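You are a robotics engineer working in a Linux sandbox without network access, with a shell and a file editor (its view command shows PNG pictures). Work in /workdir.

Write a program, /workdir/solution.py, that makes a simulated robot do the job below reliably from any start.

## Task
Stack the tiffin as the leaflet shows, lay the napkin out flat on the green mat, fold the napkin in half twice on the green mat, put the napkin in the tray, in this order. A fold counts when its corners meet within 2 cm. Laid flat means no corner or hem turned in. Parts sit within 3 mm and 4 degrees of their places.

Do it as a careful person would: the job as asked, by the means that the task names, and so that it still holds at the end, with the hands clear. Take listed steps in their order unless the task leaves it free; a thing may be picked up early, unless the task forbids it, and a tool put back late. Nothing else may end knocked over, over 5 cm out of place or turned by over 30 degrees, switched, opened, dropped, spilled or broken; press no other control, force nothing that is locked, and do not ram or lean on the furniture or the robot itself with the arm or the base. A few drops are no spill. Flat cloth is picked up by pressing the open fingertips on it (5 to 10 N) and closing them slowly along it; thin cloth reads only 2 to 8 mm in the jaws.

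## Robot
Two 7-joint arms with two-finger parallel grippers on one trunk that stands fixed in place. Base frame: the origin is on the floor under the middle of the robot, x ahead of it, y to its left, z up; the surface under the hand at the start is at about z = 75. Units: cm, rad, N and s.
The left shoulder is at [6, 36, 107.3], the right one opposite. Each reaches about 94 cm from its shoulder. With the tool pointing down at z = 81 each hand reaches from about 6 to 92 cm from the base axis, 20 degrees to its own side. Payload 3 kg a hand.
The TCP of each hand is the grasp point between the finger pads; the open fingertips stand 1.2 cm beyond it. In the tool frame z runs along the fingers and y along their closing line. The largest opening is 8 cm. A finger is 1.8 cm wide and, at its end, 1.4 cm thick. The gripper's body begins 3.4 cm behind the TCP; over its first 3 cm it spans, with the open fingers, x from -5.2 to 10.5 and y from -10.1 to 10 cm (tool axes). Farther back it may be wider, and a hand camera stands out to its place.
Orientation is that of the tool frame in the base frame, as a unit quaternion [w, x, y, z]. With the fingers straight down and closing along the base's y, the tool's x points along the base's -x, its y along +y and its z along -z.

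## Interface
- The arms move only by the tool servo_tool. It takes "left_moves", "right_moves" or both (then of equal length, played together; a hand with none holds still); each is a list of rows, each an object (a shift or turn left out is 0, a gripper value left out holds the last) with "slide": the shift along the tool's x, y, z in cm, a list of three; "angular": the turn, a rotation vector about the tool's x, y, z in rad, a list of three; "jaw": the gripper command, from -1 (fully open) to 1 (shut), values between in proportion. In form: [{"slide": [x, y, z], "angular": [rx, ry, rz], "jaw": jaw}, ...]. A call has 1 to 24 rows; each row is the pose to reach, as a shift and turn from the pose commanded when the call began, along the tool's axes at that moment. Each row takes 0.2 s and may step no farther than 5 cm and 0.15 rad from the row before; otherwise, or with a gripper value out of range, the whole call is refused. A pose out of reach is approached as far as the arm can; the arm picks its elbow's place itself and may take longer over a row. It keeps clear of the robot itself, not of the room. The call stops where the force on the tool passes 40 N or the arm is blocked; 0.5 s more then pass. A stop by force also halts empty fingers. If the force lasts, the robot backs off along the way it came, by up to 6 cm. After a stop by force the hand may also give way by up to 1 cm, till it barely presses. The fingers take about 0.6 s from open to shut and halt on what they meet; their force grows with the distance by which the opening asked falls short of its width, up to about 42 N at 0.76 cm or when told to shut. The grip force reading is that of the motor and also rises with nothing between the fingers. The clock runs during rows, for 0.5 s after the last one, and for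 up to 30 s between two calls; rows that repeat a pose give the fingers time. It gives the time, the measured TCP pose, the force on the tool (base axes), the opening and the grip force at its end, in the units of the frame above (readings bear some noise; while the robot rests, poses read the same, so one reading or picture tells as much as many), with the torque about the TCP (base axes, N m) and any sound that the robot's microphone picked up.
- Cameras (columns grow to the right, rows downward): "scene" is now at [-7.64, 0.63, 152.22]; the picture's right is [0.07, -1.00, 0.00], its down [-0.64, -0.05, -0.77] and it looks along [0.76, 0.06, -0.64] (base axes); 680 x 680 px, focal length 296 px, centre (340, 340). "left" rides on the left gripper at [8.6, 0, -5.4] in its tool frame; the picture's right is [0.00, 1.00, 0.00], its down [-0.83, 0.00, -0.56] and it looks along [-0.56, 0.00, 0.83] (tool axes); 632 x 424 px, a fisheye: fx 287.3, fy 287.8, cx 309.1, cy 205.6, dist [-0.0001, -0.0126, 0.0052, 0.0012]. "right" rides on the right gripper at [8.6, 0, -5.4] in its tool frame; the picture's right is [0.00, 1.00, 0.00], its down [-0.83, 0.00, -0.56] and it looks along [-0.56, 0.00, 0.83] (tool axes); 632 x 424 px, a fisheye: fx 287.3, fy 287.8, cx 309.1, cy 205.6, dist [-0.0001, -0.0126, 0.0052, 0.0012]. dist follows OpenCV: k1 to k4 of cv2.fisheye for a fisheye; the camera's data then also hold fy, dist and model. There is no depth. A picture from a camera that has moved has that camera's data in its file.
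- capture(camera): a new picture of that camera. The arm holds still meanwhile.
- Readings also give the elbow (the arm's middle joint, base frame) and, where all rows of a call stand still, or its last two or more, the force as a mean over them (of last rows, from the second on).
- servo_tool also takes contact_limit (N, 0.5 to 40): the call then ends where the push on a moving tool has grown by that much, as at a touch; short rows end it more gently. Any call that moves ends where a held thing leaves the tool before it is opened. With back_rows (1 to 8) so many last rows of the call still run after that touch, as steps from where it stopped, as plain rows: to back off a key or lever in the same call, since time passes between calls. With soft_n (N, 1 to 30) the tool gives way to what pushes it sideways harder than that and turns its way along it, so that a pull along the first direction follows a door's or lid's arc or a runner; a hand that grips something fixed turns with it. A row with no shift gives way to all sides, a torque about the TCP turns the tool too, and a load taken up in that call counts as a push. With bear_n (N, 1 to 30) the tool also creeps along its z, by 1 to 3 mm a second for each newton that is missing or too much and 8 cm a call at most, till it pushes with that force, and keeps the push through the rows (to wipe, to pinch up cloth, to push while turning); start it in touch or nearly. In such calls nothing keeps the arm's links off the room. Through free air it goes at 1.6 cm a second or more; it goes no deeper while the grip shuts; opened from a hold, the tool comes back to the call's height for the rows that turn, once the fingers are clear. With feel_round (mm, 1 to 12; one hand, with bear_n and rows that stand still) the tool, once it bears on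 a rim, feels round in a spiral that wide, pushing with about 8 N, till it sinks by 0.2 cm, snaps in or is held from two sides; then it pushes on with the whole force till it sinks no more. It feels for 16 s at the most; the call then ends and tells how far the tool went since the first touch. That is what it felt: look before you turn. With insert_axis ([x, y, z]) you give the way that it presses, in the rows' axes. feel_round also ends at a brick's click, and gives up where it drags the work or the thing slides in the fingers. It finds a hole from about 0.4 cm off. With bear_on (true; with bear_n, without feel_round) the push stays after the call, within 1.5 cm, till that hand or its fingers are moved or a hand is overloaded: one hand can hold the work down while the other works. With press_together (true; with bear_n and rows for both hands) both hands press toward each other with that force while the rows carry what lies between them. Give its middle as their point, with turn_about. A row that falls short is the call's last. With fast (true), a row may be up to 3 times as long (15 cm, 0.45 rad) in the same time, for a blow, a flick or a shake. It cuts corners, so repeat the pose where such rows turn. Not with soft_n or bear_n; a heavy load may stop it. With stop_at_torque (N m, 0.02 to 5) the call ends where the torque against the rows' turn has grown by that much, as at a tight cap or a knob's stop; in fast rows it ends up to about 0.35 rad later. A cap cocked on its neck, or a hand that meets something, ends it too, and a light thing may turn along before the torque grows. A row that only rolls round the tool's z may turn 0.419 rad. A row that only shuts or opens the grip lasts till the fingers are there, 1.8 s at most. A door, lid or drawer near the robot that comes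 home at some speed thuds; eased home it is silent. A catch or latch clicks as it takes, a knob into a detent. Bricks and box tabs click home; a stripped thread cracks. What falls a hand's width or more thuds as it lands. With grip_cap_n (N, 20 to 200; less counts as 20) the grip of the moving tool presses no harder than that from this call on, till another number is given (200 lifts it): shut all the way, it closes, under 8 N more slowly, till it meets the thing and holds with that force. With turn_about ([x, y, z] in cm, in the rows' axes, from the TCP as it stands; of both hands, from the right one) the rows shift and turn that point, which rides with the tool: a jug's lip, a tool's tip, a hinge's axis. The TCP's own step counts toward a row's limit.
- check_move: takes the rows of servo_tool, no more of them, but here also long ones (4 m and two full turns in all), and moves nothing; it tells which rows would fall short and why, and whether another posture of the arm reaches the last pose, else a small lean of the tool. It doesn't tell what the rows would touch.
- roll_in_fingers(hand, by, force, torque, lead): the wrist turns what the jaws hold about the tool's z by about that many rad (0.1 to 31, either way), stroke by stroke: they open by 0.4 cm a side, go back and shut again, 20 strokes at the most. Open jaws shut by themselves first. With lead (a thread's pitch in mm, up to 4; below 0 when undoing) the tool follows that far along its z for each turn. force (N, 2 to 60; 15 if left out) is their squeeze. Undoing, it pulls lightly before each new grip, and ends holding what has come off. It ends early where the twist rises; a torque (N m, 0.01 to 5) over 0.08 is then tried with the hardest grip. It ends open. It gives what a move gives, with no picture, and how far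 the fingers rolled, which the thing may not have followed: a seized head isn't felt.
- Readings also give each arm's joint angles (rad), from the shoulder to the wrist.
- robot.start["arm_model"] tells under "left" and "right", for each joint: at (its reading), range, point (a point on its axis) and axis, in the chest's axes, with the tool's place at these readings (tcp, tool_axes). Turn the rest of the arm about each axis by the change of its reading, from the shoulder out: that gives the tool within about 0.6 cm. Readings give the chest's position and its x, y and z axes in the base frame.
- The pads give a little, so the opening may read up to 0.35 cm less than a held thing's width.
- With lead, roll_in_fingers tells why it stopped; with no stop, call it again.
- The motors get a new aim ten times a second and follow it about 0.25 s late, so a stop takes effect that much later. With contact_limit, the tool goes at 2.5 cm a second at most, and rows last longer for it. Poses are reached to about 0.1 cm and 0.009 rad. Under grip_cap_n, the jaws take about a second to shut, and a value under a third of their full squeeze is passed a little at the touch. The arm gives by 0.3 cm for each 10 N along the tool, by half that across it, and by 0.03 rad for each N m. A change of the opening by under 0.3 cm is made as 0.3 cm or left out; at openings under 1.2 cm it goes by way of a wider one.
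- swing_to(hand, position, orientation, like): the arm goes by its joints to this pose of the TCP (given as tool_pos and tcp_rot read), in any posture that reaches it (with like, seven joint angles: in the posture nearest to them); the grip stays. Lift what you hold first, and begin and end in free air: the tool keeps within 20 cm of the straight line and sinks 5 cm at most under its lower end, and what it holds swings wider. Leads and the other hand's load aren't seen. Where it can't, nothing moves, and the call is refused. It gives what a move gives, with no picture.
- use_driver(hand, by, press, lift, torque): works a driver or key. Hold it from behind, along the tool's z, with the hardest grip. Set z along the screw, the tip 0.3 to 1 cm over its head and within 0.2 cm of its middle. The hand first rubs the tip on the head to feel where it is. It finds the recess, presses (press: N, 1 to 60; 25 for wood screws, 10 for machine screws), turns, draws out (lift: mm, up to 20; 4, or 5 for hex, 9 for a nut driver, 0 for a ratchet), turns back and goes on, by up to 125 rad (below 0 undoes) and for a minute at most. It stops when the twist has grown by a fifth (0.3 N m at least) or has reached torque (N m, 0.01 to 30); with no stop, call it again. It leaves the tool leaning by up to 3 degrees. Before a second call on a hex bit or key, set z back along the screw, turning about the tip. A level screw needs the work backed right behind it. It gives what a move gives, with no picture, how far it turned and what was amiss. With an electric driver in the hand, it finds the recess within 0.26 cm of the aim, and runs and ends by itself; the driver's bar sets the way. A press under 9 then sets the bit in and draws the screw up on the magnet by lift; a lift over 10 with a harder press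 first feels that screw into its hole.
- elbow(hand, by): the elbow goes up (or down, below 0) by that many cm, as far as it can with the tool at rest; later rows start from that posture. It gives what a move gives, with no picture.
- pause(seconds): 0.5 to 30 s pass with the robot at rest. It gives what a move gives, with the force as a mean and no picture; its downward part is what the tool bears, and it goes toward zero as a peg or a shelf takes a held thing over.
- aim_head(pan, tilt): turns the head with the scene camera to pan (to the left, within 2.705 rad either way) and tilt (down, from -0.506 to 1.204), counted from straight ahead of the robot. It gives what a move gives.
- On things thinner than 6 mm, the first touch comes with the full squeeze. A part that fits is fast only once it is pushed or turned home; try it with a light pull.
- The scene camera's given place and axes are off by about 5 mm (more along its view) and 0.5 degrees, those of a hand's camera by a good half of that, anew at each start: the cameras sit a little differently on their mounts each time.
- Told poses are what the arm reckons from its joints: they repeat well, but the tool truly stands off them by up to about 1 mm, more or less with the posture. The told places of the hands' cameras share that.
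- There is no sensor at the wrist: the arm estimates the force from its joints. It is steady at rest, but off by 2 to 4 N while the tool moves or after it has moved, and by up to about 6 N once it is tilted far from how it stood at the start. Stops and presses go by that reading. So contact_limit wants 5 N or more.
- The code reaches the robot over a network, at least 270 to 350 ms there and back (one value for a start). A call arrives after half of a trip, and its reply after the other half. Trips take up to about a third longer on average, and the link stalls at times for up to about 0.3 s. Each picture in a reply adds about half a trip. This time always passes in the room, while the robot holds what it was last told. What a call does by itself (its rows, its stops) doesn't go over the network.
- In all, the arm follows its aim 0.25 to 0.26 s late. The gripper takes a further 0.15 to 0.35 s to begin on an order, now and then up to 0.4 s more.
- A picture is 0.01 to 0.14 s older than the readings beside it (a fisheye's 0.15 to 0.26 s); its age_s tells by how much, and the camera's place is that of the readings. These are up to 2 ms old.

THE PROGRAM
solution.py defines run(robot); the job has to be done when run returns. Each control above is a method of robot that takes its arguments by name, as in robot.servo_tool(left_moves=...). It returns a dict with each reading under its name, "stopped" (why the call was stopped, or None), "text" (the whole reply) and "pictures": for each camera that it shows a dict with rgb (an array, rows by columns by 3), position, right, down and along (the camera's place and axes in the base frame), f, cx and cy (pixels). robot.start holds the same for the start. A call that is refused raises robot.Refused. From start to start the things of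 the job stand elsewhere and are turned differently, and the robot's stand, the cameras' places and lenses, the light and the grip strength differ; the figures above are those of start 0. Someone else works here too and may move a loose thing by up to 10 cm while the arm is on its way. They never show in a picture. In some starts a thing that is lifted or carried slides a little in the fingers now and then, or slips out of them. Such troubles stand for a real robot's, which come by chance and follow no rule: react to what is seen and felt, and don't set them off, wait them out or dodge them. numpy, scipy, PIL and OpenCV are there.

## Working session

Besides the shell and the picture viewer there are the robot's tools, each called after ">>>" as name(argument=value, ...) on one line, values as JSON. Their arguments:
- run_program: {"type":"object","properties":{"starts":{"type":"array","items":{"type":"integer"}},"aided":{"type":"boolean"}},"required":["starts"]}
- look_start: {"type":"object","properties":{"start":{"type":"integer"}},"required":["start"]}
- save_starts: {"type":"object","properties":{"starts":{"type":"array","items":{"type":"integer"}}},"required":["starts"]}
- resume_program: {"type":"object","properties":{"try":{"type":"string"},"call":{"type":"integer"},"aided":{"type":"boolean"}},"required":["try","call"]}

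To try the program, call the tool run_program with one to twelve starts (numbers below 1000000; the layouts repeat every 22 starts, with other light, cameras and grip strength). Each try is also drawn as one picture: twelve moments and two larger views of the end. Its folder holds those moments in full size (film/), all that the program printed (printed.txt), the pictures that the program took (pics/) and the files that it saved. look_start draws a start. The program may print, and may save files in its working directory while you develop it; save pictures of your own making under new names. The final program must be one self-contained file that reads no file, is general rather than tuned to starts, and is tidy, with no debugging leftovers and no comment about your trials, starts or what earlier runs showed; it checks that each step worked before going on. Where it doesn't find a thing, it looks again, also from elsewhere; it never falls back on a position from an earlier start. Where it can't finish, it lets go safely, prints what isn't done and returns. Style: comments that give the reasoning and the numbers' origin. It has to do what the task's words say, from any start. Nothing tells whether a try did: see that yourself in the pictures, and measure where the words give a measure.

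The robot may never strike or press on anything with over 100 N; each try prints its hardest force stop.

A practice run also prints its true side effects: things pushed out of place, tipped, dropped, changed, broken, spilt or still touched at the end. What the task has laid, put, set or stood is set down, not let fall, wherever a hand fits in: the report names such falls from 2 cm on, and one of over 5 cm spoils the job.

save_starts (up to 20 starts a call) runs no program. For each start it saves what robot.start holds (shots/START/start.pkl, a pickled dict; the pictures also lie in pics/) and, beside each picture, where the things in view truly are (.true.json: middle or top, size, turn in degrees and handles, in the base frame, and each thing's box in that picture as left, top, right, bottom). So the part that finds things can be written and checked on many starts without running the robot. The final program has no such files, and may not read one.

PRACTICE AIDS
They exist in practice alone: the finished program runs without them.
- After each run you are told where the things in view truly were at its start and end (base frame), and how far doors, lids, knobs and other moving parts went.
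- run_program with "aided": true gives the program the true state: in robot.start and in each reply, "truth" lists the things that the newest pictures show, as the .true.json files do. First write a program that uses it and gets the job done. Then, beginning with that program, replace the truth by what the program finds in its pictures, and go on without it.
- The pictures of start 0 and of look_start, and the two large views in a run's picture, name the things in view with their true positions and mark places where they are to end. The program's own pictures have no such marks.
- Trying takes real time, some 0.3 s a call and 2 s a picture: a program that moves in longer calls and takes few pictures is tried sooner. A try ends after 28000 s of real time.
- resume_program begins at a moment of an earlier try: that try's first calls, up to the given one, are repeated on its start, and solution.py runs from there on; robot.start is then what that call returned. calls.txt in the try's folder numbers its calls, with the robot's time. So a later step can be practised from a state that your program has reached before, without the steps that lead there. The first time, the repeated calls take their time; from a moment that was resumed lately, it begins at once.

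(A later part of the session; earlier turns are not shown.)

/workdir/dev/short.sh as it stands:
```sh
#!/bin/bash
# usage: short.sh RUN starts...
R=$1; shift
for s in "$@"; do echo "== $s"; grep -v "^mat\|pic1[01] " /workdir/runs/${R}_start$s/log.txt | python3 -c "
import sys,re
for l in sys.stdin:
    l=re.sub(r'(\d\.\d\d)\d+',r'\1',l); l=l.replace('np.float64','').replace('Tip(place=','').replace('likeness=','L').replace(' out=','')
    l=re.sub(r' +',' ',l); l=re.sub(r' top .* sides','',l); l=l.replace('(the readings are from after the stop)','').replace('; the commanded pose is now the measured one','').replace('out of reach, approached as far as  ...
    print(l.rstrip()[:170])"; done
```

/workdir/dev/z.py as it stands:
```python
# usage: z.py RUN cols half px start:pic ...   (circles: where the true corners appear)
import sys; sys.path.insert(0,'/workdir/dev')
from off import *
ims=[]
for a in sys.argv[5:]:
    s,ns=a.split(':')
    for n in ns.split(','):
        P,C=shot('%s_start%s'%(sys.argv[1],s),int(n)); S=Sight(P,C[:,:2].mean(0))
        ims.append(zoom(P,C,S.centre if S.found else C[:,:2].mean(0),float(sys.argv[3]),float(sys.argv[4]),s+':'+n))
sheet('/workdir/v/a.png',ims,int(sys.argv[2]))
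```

View /workdir/v/a.png

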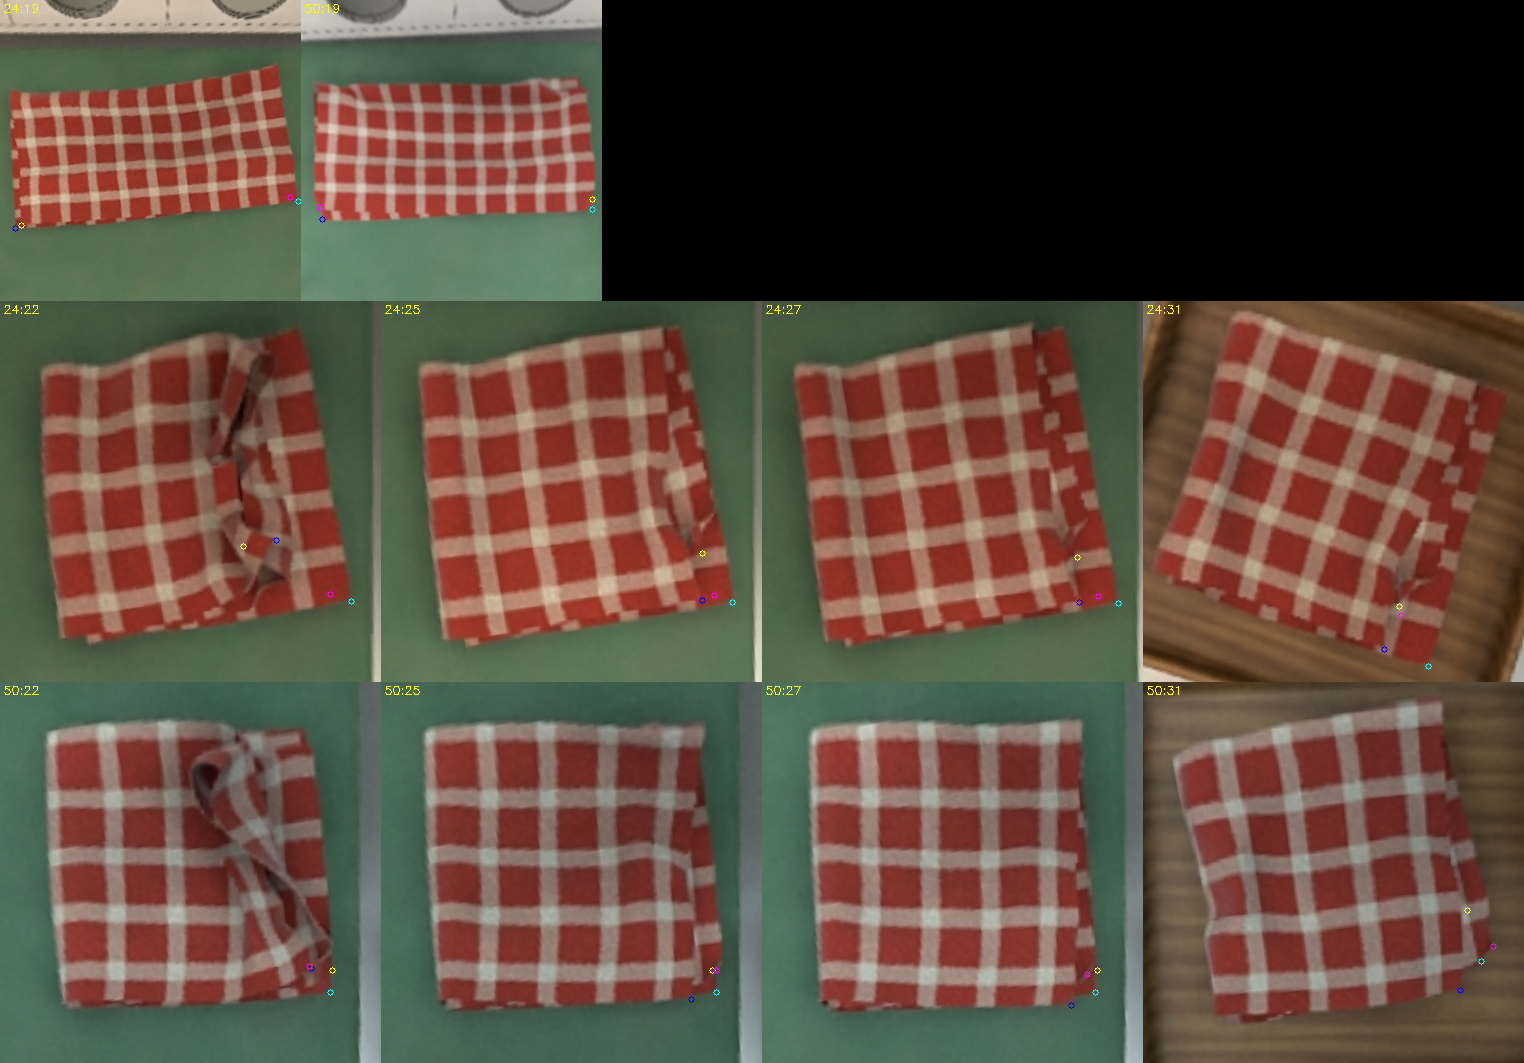

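```bash
cd /workdir && dev/short.sh 060 29 37 41 | grep -v "pic[0-9] \|gather True\|lay True" | cut -c1-165 | head -75; rm -f v/a.png; python3 dev/z.py 060 6 21 6.2 29:12,13,14,15,16,18 37:12,13,14,15,16,17 41:11,12,13,14,15,16
```

```text
== 29
> open_up
tip right ([ 83.01 -14.48] [-0.8 0.6] 0.71)
 pic12 l t89 38.5,-0.7,4.9 44.2,6.9,1.0 59.2,7.6,0.1 42.8,12.4,-0.1 open 0.35 [10.3 15. 17.1 14.7] max 22.8
tips 222.12 ((3.09 0.0) (1.84 0.41) (7.11 0.0) (20.7 0.74) (23.12 0.9) (14.64 0.49))
second ([58.72 7.36] [0.85 0.53] 0.9) [57.63 3.7 76.55 0.39 0. 0. ] 4.5
tight 20.87 26.44 (0.8 -2.3 -1.9) (-0.6 1.5 2.8)
 pic13 r t140 75.2,0.4,2.9 62.9,1.3,0.3 75.8,24.9,0.4 58.7,9.5,0.1 open 0.41 [12.6 26.9 23. 19. ] max 26.9
tips 242.38 ((21.02 0.87) (24.24 0.26) (9.09 0.14) (6.74 0.0))
second ([58.99 9.5 ] [-0.98 0.2 ] 0.87) [61.54 9.65 76.74 0.66 0.2 0.15] 4.5
tight 19.5 20.95 (-1.3 -2.6 1.4) (-1.0 1.6 1.7)
 pic14 l t200 52.7,0.4,0.1 64.2,6.5,0.1 69.7,22.5,0.2 74.9,0.9,0.8 open 0.49 [13. 16.9 22.2 22.2] max 27.9
> open_up
tip right ([52.86 0.75] [-0.81 -0.59] 0.78)
 pic15 l t239 37.5,-1.5,3.4 55.0,5.0,0.1 60.6,18.2,0.5 58.9,4.7,0.7 open 0.35 [19. 14.3 13.6 22.4] max 30.5
tips 216.78 ((1.76 0.0) (21.13 0.5) (26.47 0.28) (30.25 0.49) (26.75 0.0) (22.06 0.36))
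second ([57.97 2.95] [ 0.82 -0.57] 0.5) [55.64 3.72 76.74 0.22 -0.24 -0.05] 4.5
tight 19.5 21.1 (0.1 -2.8 -0.1) (-0.6 0.4 2.4)
 pic16 r t290 76.0,0.7,0.1 51.1,0.8,0.1 51.4,28.0,0.5 74.8,24.7,3.2 open 0.88 [24.9 27.2 23.8 24.2] max 36.8
tips 568.61 ((32.17 0.92) (21.99 0.39) (12.64 0.0) (9.27 0.71) (3.71 0.0) (7.63 0.0) (24.46 0.41))
 pic17 l t309 76.0,0.7,0.1 51.1,0.9,0.1 51.4,28.0,0.5 76.6,25.4,1.5 open 0.9 [24.9 27.1 25.4 24.7] max 36.8
> draw_home
draw_home {'left': ([51.61, 27.87]), 'right': ([51.11, 1.37])} {'left': (6.7), 'right': (6.7)}
 !! 324.5 ['stopped in row 5 (left hand): the force on the tool passed its limit at 40 N ']
 !! 326.4 ['stopped in row 6 (left hand): the force on the tool passed its limit at 40 N ']
 !! 328.1 ['stopped in row 4 (left hand): the force on the tool passed its limit at 40 N ']
tight 21.77 22.84 (-1.2 -0.7 -2.1) (0.2 0.7 1.0)
 pic18 l t370 76.1,-3.4,0.1 50.6,-2.4,0.1 53.3,24.7,0.1 75.4,23.0,1.2 open 0.86 [25.5 27.2 22.2 26.4] max 36.2
GIVEUP time
== 37
> open_up
tip right ([ 83.08 -24.15] [-0.78 0.62] 0.8)
 pic12 l t85 45.7,-10.8,4.3 60.5,5.3,0.6 70.7,5.5,0.1 62.1,-2.4,2.4 open 0.37 [22.2 10.2 11.9 18.5] max 30.1
tips 246.13 ((2.07 0.79) (1.48 0.27) (22.6 0.0) (28.36 0.0) (30.87 0.8) (22.78 0.0))
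second ([71.02 4.97] [0.8 0.61] 0.8) [69.77 2.44 76.55 0.56 0. 0. ] 4.42
tight 28.49 30.14 (0.6 0.4 -0.3) (0.0 1.6 -0.1)
 pic13 r t132 75.4,-12.3,0.5 55.9,2.8,0.1 75.6,15.4,1.1 54.5,-2.5,0.3 open 0.43 [24.7 23.4 27.7 23.1] max 27.7
tips 283.03 ((25.77 0.0) (11.55 0.0) (3.52 0.0) (3.26 0.0) (21.64 0.87) (25.5 0.84))
second ([54.72 -2.31] [-1. 0.04] 0.84) [57.43 -1.96 76.55 0.62 0. 0. ] 4.5
tight 23.15 24.13 (-0.4 -2.7 -0.7) (0.7 3.0 -0.8)
 pic14 r t192 56.7,-13.9,0.9 81.6,-7.8,0.1 73.9,12.7,0.1 76.8,-12.2,1.3 open 0.48 [25.6 21.9 25.1 20.2] max 31.7
> open_up
tip right ([ 77.15 -12.5 ] [ 0.66 -0.75] 0.82)
 pic15 l t221 60.0,-1.7,0.1 66.0,11.3,0.1 64.4,-2.6,2.9 45.0,-11.5,3.7 open 0.41 [14.3 14.3 21.4 18.3] max 31.2
tips 285.48 ((2.21 0.73) (20.49 0.44) (30.59 0.87) (27.64 0.0) (2.73 0.43))
second ([60.34 11.47] [-0.31 0.95] 0.0) [59.96 8.84 76.55 0.98 0. 0. ] 4.5
tight 25.62 29.91 (0.2 -0.3 -0.9) (-0.9 2.2 -0.8)
 pic16 r t270 55.2,0.0,0.1 76.5,11.2,0.5 61.4,5.0,0.1 74.9,-14.2,0.9 open 0.5 [24.1 16.3 23.5 24.3] max 25.5
tips 356.55 ((28.45 0.56) (1.97 0.0) (4.45 0.55) (23.67 0.97))
second ([55.35 -0.01] [-1. 0.04] 0.97) [58.03 0.22 76.55 0.56 0. 0. ] 4.5
tight 21.47 23.19 (-0.7 -1.0 0.1) (-1.3 3.5 -1.1)
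 pic17 r t328 75.9,-11.3,0.2 75.7,14.1,0.1 63.0,18.8,0.5 53.7,-5.5,0.1 open 0.71 [25.4 13.5 26. 22.9] max 32.7
> draw_home
draw_home {'left': ([62.97, 18.75]), 'right': ([54.85, -6.75])} {'left': (6.7), 'right': (6.7)}
 pic18 r t330 75.9,-11.3,0.2 75.7,14.1,0.1 63.0,18.8,0.5 53.7,-5.5,0.1 open 0.71 [25.4 13.5 26. 22.9] max 32.7
GIVEUP time
== 41
> open_up
tip right ([ 74.94 -14.02] [-0.93 0.37] 0.75)
 pic12 l t89 57.8,15.7,0.1 59.1,28.4,0.1 50.9,13.5,0.0 39.4,10.5,2.8 open 0.4 [12.8 17. 12.2 19.3] max 26.8
tips 272.84 ((1.2 0.49) (5.63 0.0) (18.99 0.0) (24.48 0.62) (29.07 0.91) (21.88 0.0))
second ([58.84 28.19] [0.67 0.74] 0.91) [56.37 27.33 76.55 0.74 0. 0. ] 4.5
 !! 103.8 ['stopped in row 16 (left hand): the force on the tool passed its limit at 40 N ']
tight 26.85 29.89 (1.0 0.1 -0.1) (2.1 1.0 -0.4)
 !! 138.7 ['right hand OOR: row 14 (row 14: the arm would meet the other arm; short by 0.6 cm and 0.07 rad)']
 pic13 r t138 56.0,20.7,0.8 76.3,33.8,3.2 59.3,17.0,1.2 75.3,8.6,2.1 open 0.44 [24.3 24. 18.1 22.8] max 25.2
tips 310.23 ((22.61 0.59) (28.18 0.0) (23.99 0.7) (1.14 0.24))
second ([56.19 20.87] [-1. -0.04] 0.59) [58.83 21.15 76.55 0.54 0. 0. ] 4.5
 !! 141.0 ['right hand OOR: row 2 (row 2: the arm would meet the other arm; short by 4.1 cm and 0.05 rad)']
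 . gather False (0.21 5.39)
 pic14 l t158 56.0,20.7,0.8 77.4,33.9,2.6 59.3,17.0,1.2 75.3,8.6,2.1 open 0.45 [25.2 24.8 18.1 22.8] max 25.4
> open_up
tip right ([56.32 20.75] [-1. -0.06] 0.68)
 pic15 l t195 37.0,8.3,5.6 59.1,15.9,0.5 60.0,33.6,0.1 53.9,17.8,1.8 open 0.44 [23.9 17.7 17. 19.8] max 34.6
tips 299.45 ((23.86 0.62) (33.56 0.72) (31.48 0.36) (0.23 0.0))
```

View /workdir/v/a.png

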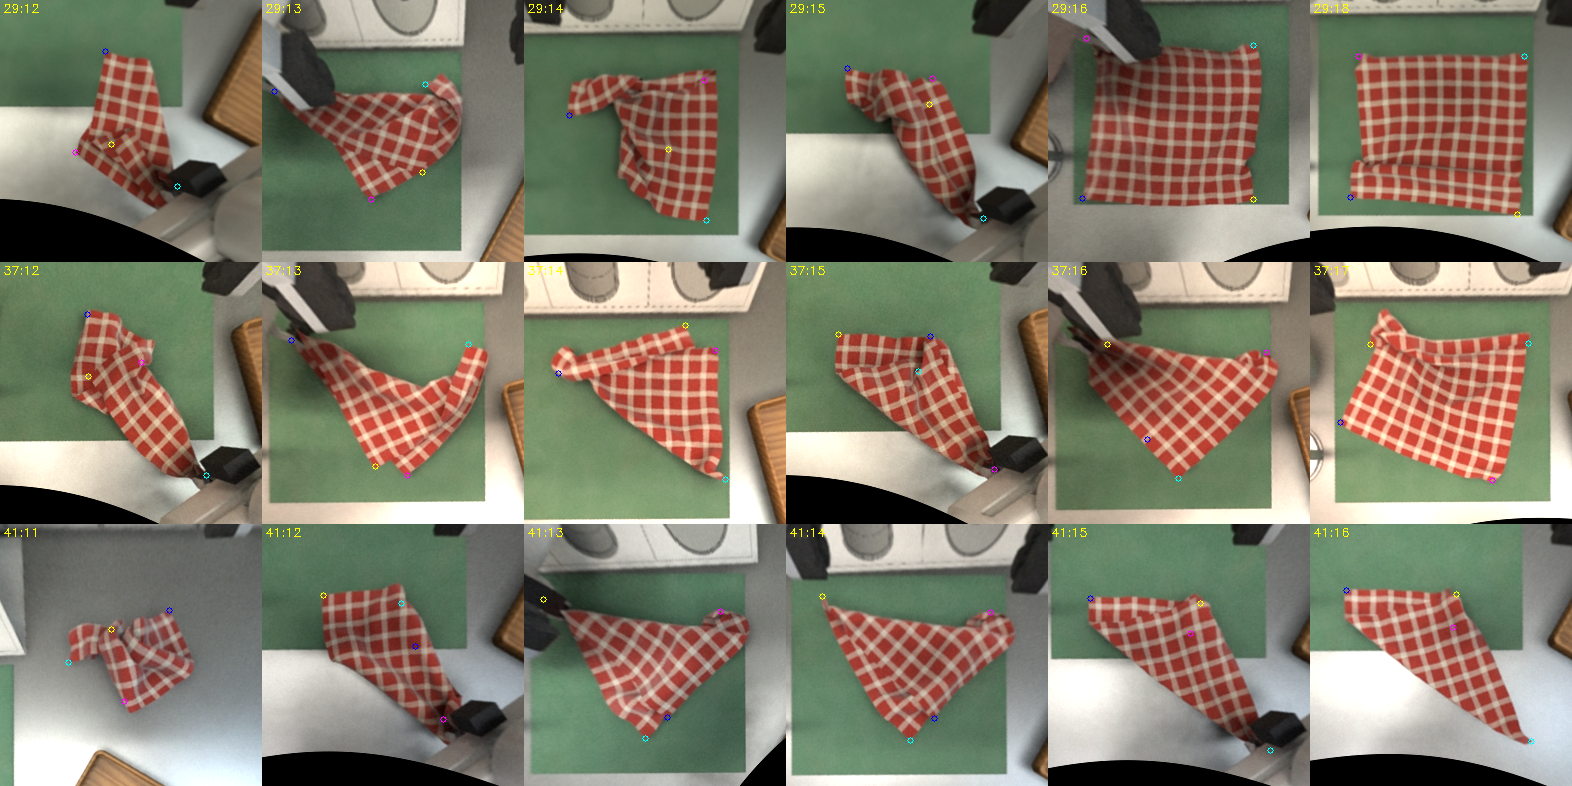

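```bash
cd /workdir; wc -l src/*.py dev/x*; cat dev/mk.sh; cat src/g_cloth.py
```

```text
  159 src/a_core.py
  225 src/b_camera.py
   69 src/c_find.py
  118 src/d_cell.py
  241 src/e_tiffin.py
  194 src/f_sight.py
  243 src/g_cloth.py
  365 src/h_napkin.py
   13 dev/x1.py
   14 dev/x2.py
   13 dev/x3.py
   21 dev/x4.py
   33 dev/x5.py
   34 dev/x6.py
   33 dev/x7.py
   36 dev/x8.py
 1811 total
#!/bin/bash
cd /workdir; cat src/[a-y]_*.py dev/dbg.py $(for x in "$@"; do echo dev/$x.py; done) > solution.py; python3 -c "import ast;ast.parse(open('solution.py').read())"


# ---------------------------------------------------------------- handling cloth

AHEAD, LEFT = np.array([1.0, 0.0]), np.array([0.0, 1.0])
CLOTH = MAT + 0.15      # the height of fingertips that press on the napkin
SKIM = 0.028            # with this pitch one pad bears, and the other stands 1 to 2.5 mm higher


def by_pad(stance, spot, z, way, opening=0.0, pitch=0.0):
    """The pose that puts the tip of one pad at (spot, z) and the other pad `opening` farther along `way`.

    The stance gives the yaw and a lean across the closing line; a pitch leans the fingers along `way`.
    """
    p = pose(spot, z + 0.9 * np.linalg.norm(stance[4:]), stance[3], stance[4:] + way * pitch)
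    _, y, fingers = tool_axes(p).T
    p[:3] += y * np.sign(y[:2] @ way) * opening / 2 - fingers * 1.2
    return p


def leaning(hand, yaw, poses, most=0.55):
    """The stance at this yaw that leans the least, yet reaches all of `poses(stance)` or comes nearest to it.

    It leans across the closing line, so that both pads stay on the surface. Towards the camera it can
    lean by 0.28 only before that meets the table.
    """
    stance = pose((0, 0), 0, yaw)
    side = np.sign(heading(yaw) @ heading(azimuth(hand, poses(stance)[-1])))
    for lean in np.arange(0.0, min(most, 0.28 if side > 0 else most) + 0.01, 0.04):
        stance = pose((0, 0), 0, yaw, heading(yaw) * side * lean)
        if all(stretch(hand, p) < 70.0 for p in poses(stance)):
            break
    return stance


def within_reach(hand, xy, z, yaw):
    """A pose in free air, leaning away from the shoulder as far as the arm needs it."""
    for lean in np.arange(0.0, 0.8, 0.05):
        p = pose(xy, z, yaw, heading(azimuth(hand, xy)) * lean)
        if stretch(hand, p) < 69.5:
            break
    return p


def paired(hand, spot, z, way, opening=0.0, pitch=0.0):
    """A pose for working with both hands side by side, closing along `way`.

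    Both cameras point to the right, away from the tiffin; near the robot the left wrist doesn't get quite round.
    """
    yaw = nearest_turn(bearing(way) + PI / 2, PI / 2, PI)
    if hand == 'left':
        yaw = min(yaw, azimuth(hand, spot) + 2.0)

    def poses(stance):
        return [by_pad(stance, spot, z, way, opening, pitch)]

    return poses(leaning(hand, yaw, poses))[0]


class Fingers:
    """Takes, lays and smooths cloth."""

    def __init__(self, cell):
        self.cell, self.arms = cell, cell.arms

    def stance(self, hands, way, poses, opening, ignore=()):
        """(hand, stance) that does best at closing along `way` in all of `poses(stance)`, or None."""
        best, best_merit = None, -math.inf
        busy = min(hands, key=lambda hand: abs(self.arms.at[hand][1]))
        for hand, half_turns in itertools.product(hands, range(-2, 3)):
            yaw = nearest_turn(bearing(way) + PI / 2, 0, PI) + half_turns * PI
            leans = [pose((0, 0), 0, yaw, heading(yaw) * lean) for lean in (-0.3, -0.15, 0.15, 0.28)]
            # Near its shoulder the forearm hangs almost straight down; a lean would make the wrist flip.
            for stance in [leaning(hand, yaw, poses)] + leans * (stretch(hand, poses(leans[1])[0]) > 45):
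                if all(reaches(hand, p) for p in poses(stance)):
                    gap = min(self.cell.clearance(p, opening, ignore) for p in poses(stance))
                    merit = min(gap, 1.2) - 4 * np.linalg.norm(stance[4:]) - 0.1 * abs(yaw - self.arms.at[hand][3]) \
                        - 0.5 * (hand != busy)
                    if gap > 0.3 and merit > best_merit:
                        best, best_merit = (hand, stance), merit
        return best

    def press(self, poses, opening, force, aside=(0.0, 0.0)):
        """Sets the fingertips down in {hand: pose} and bears on them. False if they don't get there.

        A single hand comes down so far aside, and covers the rest of its way low over the table.
        """
        arms, hands = self.arms, list(poses)
        over = {hand: shifted(p, z=p[2] + 5.0) for hand, p in poses.items()}
        if all(dist(arms.at[hand][:2], p[:2]) < 12 and abs(arms.at[hand][3] - p[3]) < 0.1 and arms.at[hand][2] < 85
               for hand, p in poses.items()):
            there = arms.move({hand: [shifted(arms.at[hand], z=p[2]), p] for hand, p in over.items()}, opening=opening)
        elif len(hands) == 1:
            there = self.cell.travel(hands[0], shifted(over[hands[0]], aside), opening=opening) \
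                and (not np.any(aside) or arms.go(hands[0], over[hands[0]], step=3.0))
        else:
            there = self.cell.fly(over, opening=opening)
        if not there:
            return False
        if arms.move({hand: [shifted(p, z=p[2] + 1.2)] for hand, p in poses.items()}, step=1.0, contact_limit=8):
            arms.touch(hands, min(p[2] for p in poses.values()) - 0.7)
        return all(arms.at[hand][2] < p[2] + 3.0 for hand, p in poses.items()) \
            and arms.jaws(hands, None, None, None, bear_n=force)

    def gather(self, poses, opening, drifts, aside=(0.0, 0.0)):
        """Presses the open fingers on the cloth and shuts them slowly. True if every hand then holds some.

        A hand follows its drift by half of what it closes: so the pad on that side stays where it is.
        """
        arms = self.arms
        if not self.press(poses, opening, 8, aside):
            return False
        for _ in range(3):
            width = max(arms.width(hand) for hand in poses)
            widths = [*np.arange(width - 0.3, 1.3, -0.3)[:21], 0, 0, 0]
            if arms.play({hand: [(shifted(arms.at[hand], drifts[hand] * (width - w) / 2), w) for w in widths]
                          for hand in poses}, bear_n=8):
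                break
        return all(arms.holds(hand) and arms.width(hand) < 2.0 for hand in poses)

    def open_pinch(self, opening, drifts):
        """Sets both hands' fingertips down and opens them on the cloth, which draws the pleat between them flat."""
        arms = self.arms
        arms.touch(HANDS, MAT + TIP - 0.5)
        arms.jaws(HANDS, None, None, None, bear_n=8)
        widths = [*np.arange(1.3, opening, 0.3), opening, opening, opening]
        arms.play({hand: [(shifted(arms.at[hand], drifts[hand] * late / 2), w) for late, w in zip([0, 0] + widths, widths)]
                   for hand in HANDS}, bear_n=8)
        arms.rise(HANDS, TABLE + 9, step=1.5)

    def scoop(self, hands, edge, out, span=6.2, z=CLOTH, ignore=()):
        """Takes all the layers at an edge: one pad pins the cloth `span` inside it, the other pushes it up.

        Gives the hand that holds it, or None.
        """
        def poses(stance):
            return [by_pad(stance, edge - out * span, z, out, span + 0.9)]

        plan = self.stance(hands, out, poses, span + 0.9, ignore)
        if plan and self.gather({plan[0]: poses(plan[1])[0]}, span + 0.9, {plan[0]: -out}):
            return plan[0]
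        return None

    def hang_up(self, left, height, most=30.0):
        """Lifts what both hands hold, takes the left hand to that place and the right one beside it, and draws
        the cloth taut, which undoes the creases between them. Gives their span."""
        arms = self.arms
        arms.move({hand: [within_reach(hand, arms.at[hand][:2], MAT + height, arms.at[hand][3])] for hand in HANDS}, step=3.0)
        start, line = dict(arms.at), arms.at['left'][:2] - arms.at['right'][:2]
        span, ways = max(np.linalg.norm(line), 19.5), {hand: [] for hand in HANDS}
        for share in (0.33, 0.67, 1.0):
            spot = start['left'][:2] + (left - start['left'][:2]) * share
            line_now = heading(bearing(line) + (PI / 2 - bearing(line)) * share) * span
            for hand, xy in zip(HANDS, (spot, spot - line_now)):
                yaw = start[hand][3] + (paired(hand, xy, MAT + height, AHEAD)[3] - start[hand][3]) * share
                ways[hand].append(within_reach(hand, xy, MAT + height, yaw))
        arms.move(ways, step=3.0)
        # A hem is taut at about 23. A diagonal goes on giving, and past 30 the napkin narrows to a rope.
        slack = arms.go('right', shifted(arms.at['right'], LEFT * min(span - most, 0.0)), step=0.35, contact_limit=5)
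        print('tight', span, dist(arms.at['left'][:2], arms.at['right'][:2]), arms.reply['left_wrist_force'], arms.reply['right_wrist_force'])
        return dist(arms.at['left'][:2], arms.at['right'][:2]) - 0.7 * (not slack)

    def let_go(self, hand):
        self.arms.jaws([hand], 2.5, 4.5, 4.5)
        self.arms.rise([hand], TABLE + 12, step=2.5)

    def lay(self, poses_at, hang, run_up=5.0, landing=((3.0, 2.8, 0.9), (0.0, 1.3, 1.0))):
        """Lays what hangs `hang` below the fingertips, so that it trails out flat behind them.

        `poses_at(back, height, pitch)` gives {hand: pose} that far short of the end and over the surface.
        """
        arms = self.arms
        start = poses_at(hang + run_up, hang + 3.0, 0.0)
        arms.move({hand: [shifted(arms.at[hand], z=p[2]), p, p, p, p] for hand, p in start.items()}, step=2.5)
        path = [poses_at(*point) for point in ((hang + run_up - 1.0, hang + 1.0, 0.0), (0.57 * hang, 0.48 * hang, 0.6), *landing)]
        return all(arms.holds(hand) for hand in start) \
            and arms.move({hand: [poses[hand] for poses in path] for hand in start}, step=1.5) \
            and all(arms.holds(hand) for hand in start)

    def sweep(self, poses_at, run, opening=4.5):
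        """Lets go of what has been laid and tips the pleat that was held forward, with the trailing pad.

        `poses_at(ahead, height, opening)` gives {hand: pose} with that pad so far on and over the surface.
        """
        arms = self.arms
        path = [(poses_at(0.0, 1.5, w), w) for w in (1.5, (1.5 + opening) / 2, opening, opening, opening)]
        path += [(poses_at(ahead, 1.3, opening), None) for ahead in np.linspace(0, run, math.ceil(run / 0.8) + 1)[1:]]
        hands = list(path[0][0])
        arms.play({hand: [(poses[hand], w) for poses, w in path] for hand in hands})
        arms.touch(hands, min(arms.at[hand][2] for hand in hands) - 1.5)
        arms.jaws(hands, None, None, None, bear_n=6)
        lift = [poses_at(run - 0.3, 2.5, opening), poses_at(run - 2.0, 6.5, opening)]
        arms.move({hand: [poses[hand] for poses in lift] for hand in hands}, step=2.0)

    def stroke(self, pin, way, first, last, pitch=0.0, z=CLOTH):
        """Pins the cloth with one pad and strokes it along `way` with the other, from one opening to another.

        Level, the stroking pad draws a pleat out. With a slight pitch it skims over flat cloth,
        so that it can't drag that along, and turns over only what lies folded back or stands up.
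        """
        arms = self.arms

        def poses(stance, openings=(first, last)):
            return [by_pad(stance, pin, z, way, opening, pitch) for opening in openings]

        plan = self.stance(HANDS, way, poses, last)
        if plan is None:
            return False
        hand, stance = plan
        if not self.press({hand: poses(stance)[0]}, first, 6):
            return False
        # The jaws follow their orders two rows later than the arm, so the arm gets its own that much later.
        widths = [*np.arange(max(first + 0.5, 1.3), last, 0.5), last, last, last]
        path = poses(stance, [first, first] + widths)
        arms.play({hand: [(arms.at[hand] + p - path[0], w) for p, w in zip(path, widths)]}, bear_n=6)
        arms.rise([hand], z + 5.5, step=1.5)
        return True

    def drag(self, spot, shift, z=CLOTH):
        """Bears on the cloth with the shut fingers and slides it along. False if no hand can."""
        for way in (AHEAD, LEFT, unit(AHEAD + LEFT), unit(AHEAD - LEFT)):
            def poses(stance):
                return [by_pad(stance, xy, z, way) for xy in (spot, spot + shift)]

            plan = self.stance(HANDS, way, poses, 0.0)
            if plan and self.press({plan[0]: poses(plan[1])[0]}, 0.0, 5):
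                self.arms.go(plan[0], shifted(self.arms.at[plan[0]], shift), step=0.6, bear_n=5)
                self.arms.rise([plan[0]], z + 5.5, step=1.5, opening=1.5)
                return True
        return False

    def put_down(self, hands=HANDS):
        """Lowers whatever the hands hold to the mat, lets go and takes them out of the way."""
        arms = self.arms
        for hand in sorted(hands, key=arms.holds):
            if arms.holds(hand) and arms.at[hand][2] > TABLE + 8 and not arms.holds(OTHER[hand]) or \
                    arms.holds(hand) and hand == 'left' and arms.at[hand][1] > self.cell.mat[1] + 12:
                low = pose(self.cell.mat[:2] - (12, 0), MAT + 3.0, azimuth(hand, self.cell.mat[:2]))
                arms.go(hand, within_reach(hand, arms.at[hand][:2], TABLE + 40, arms.at[hand][3]),
                        within_reach(hand, low[:2] + (12, 0), TABLE + 40, low[3]), low, step=3.0)
            if arms.holds(hand) or arms.at[hand][2] < TABLE + 8:
                self.let_go(hand)
            self.cell.park(hand)
```

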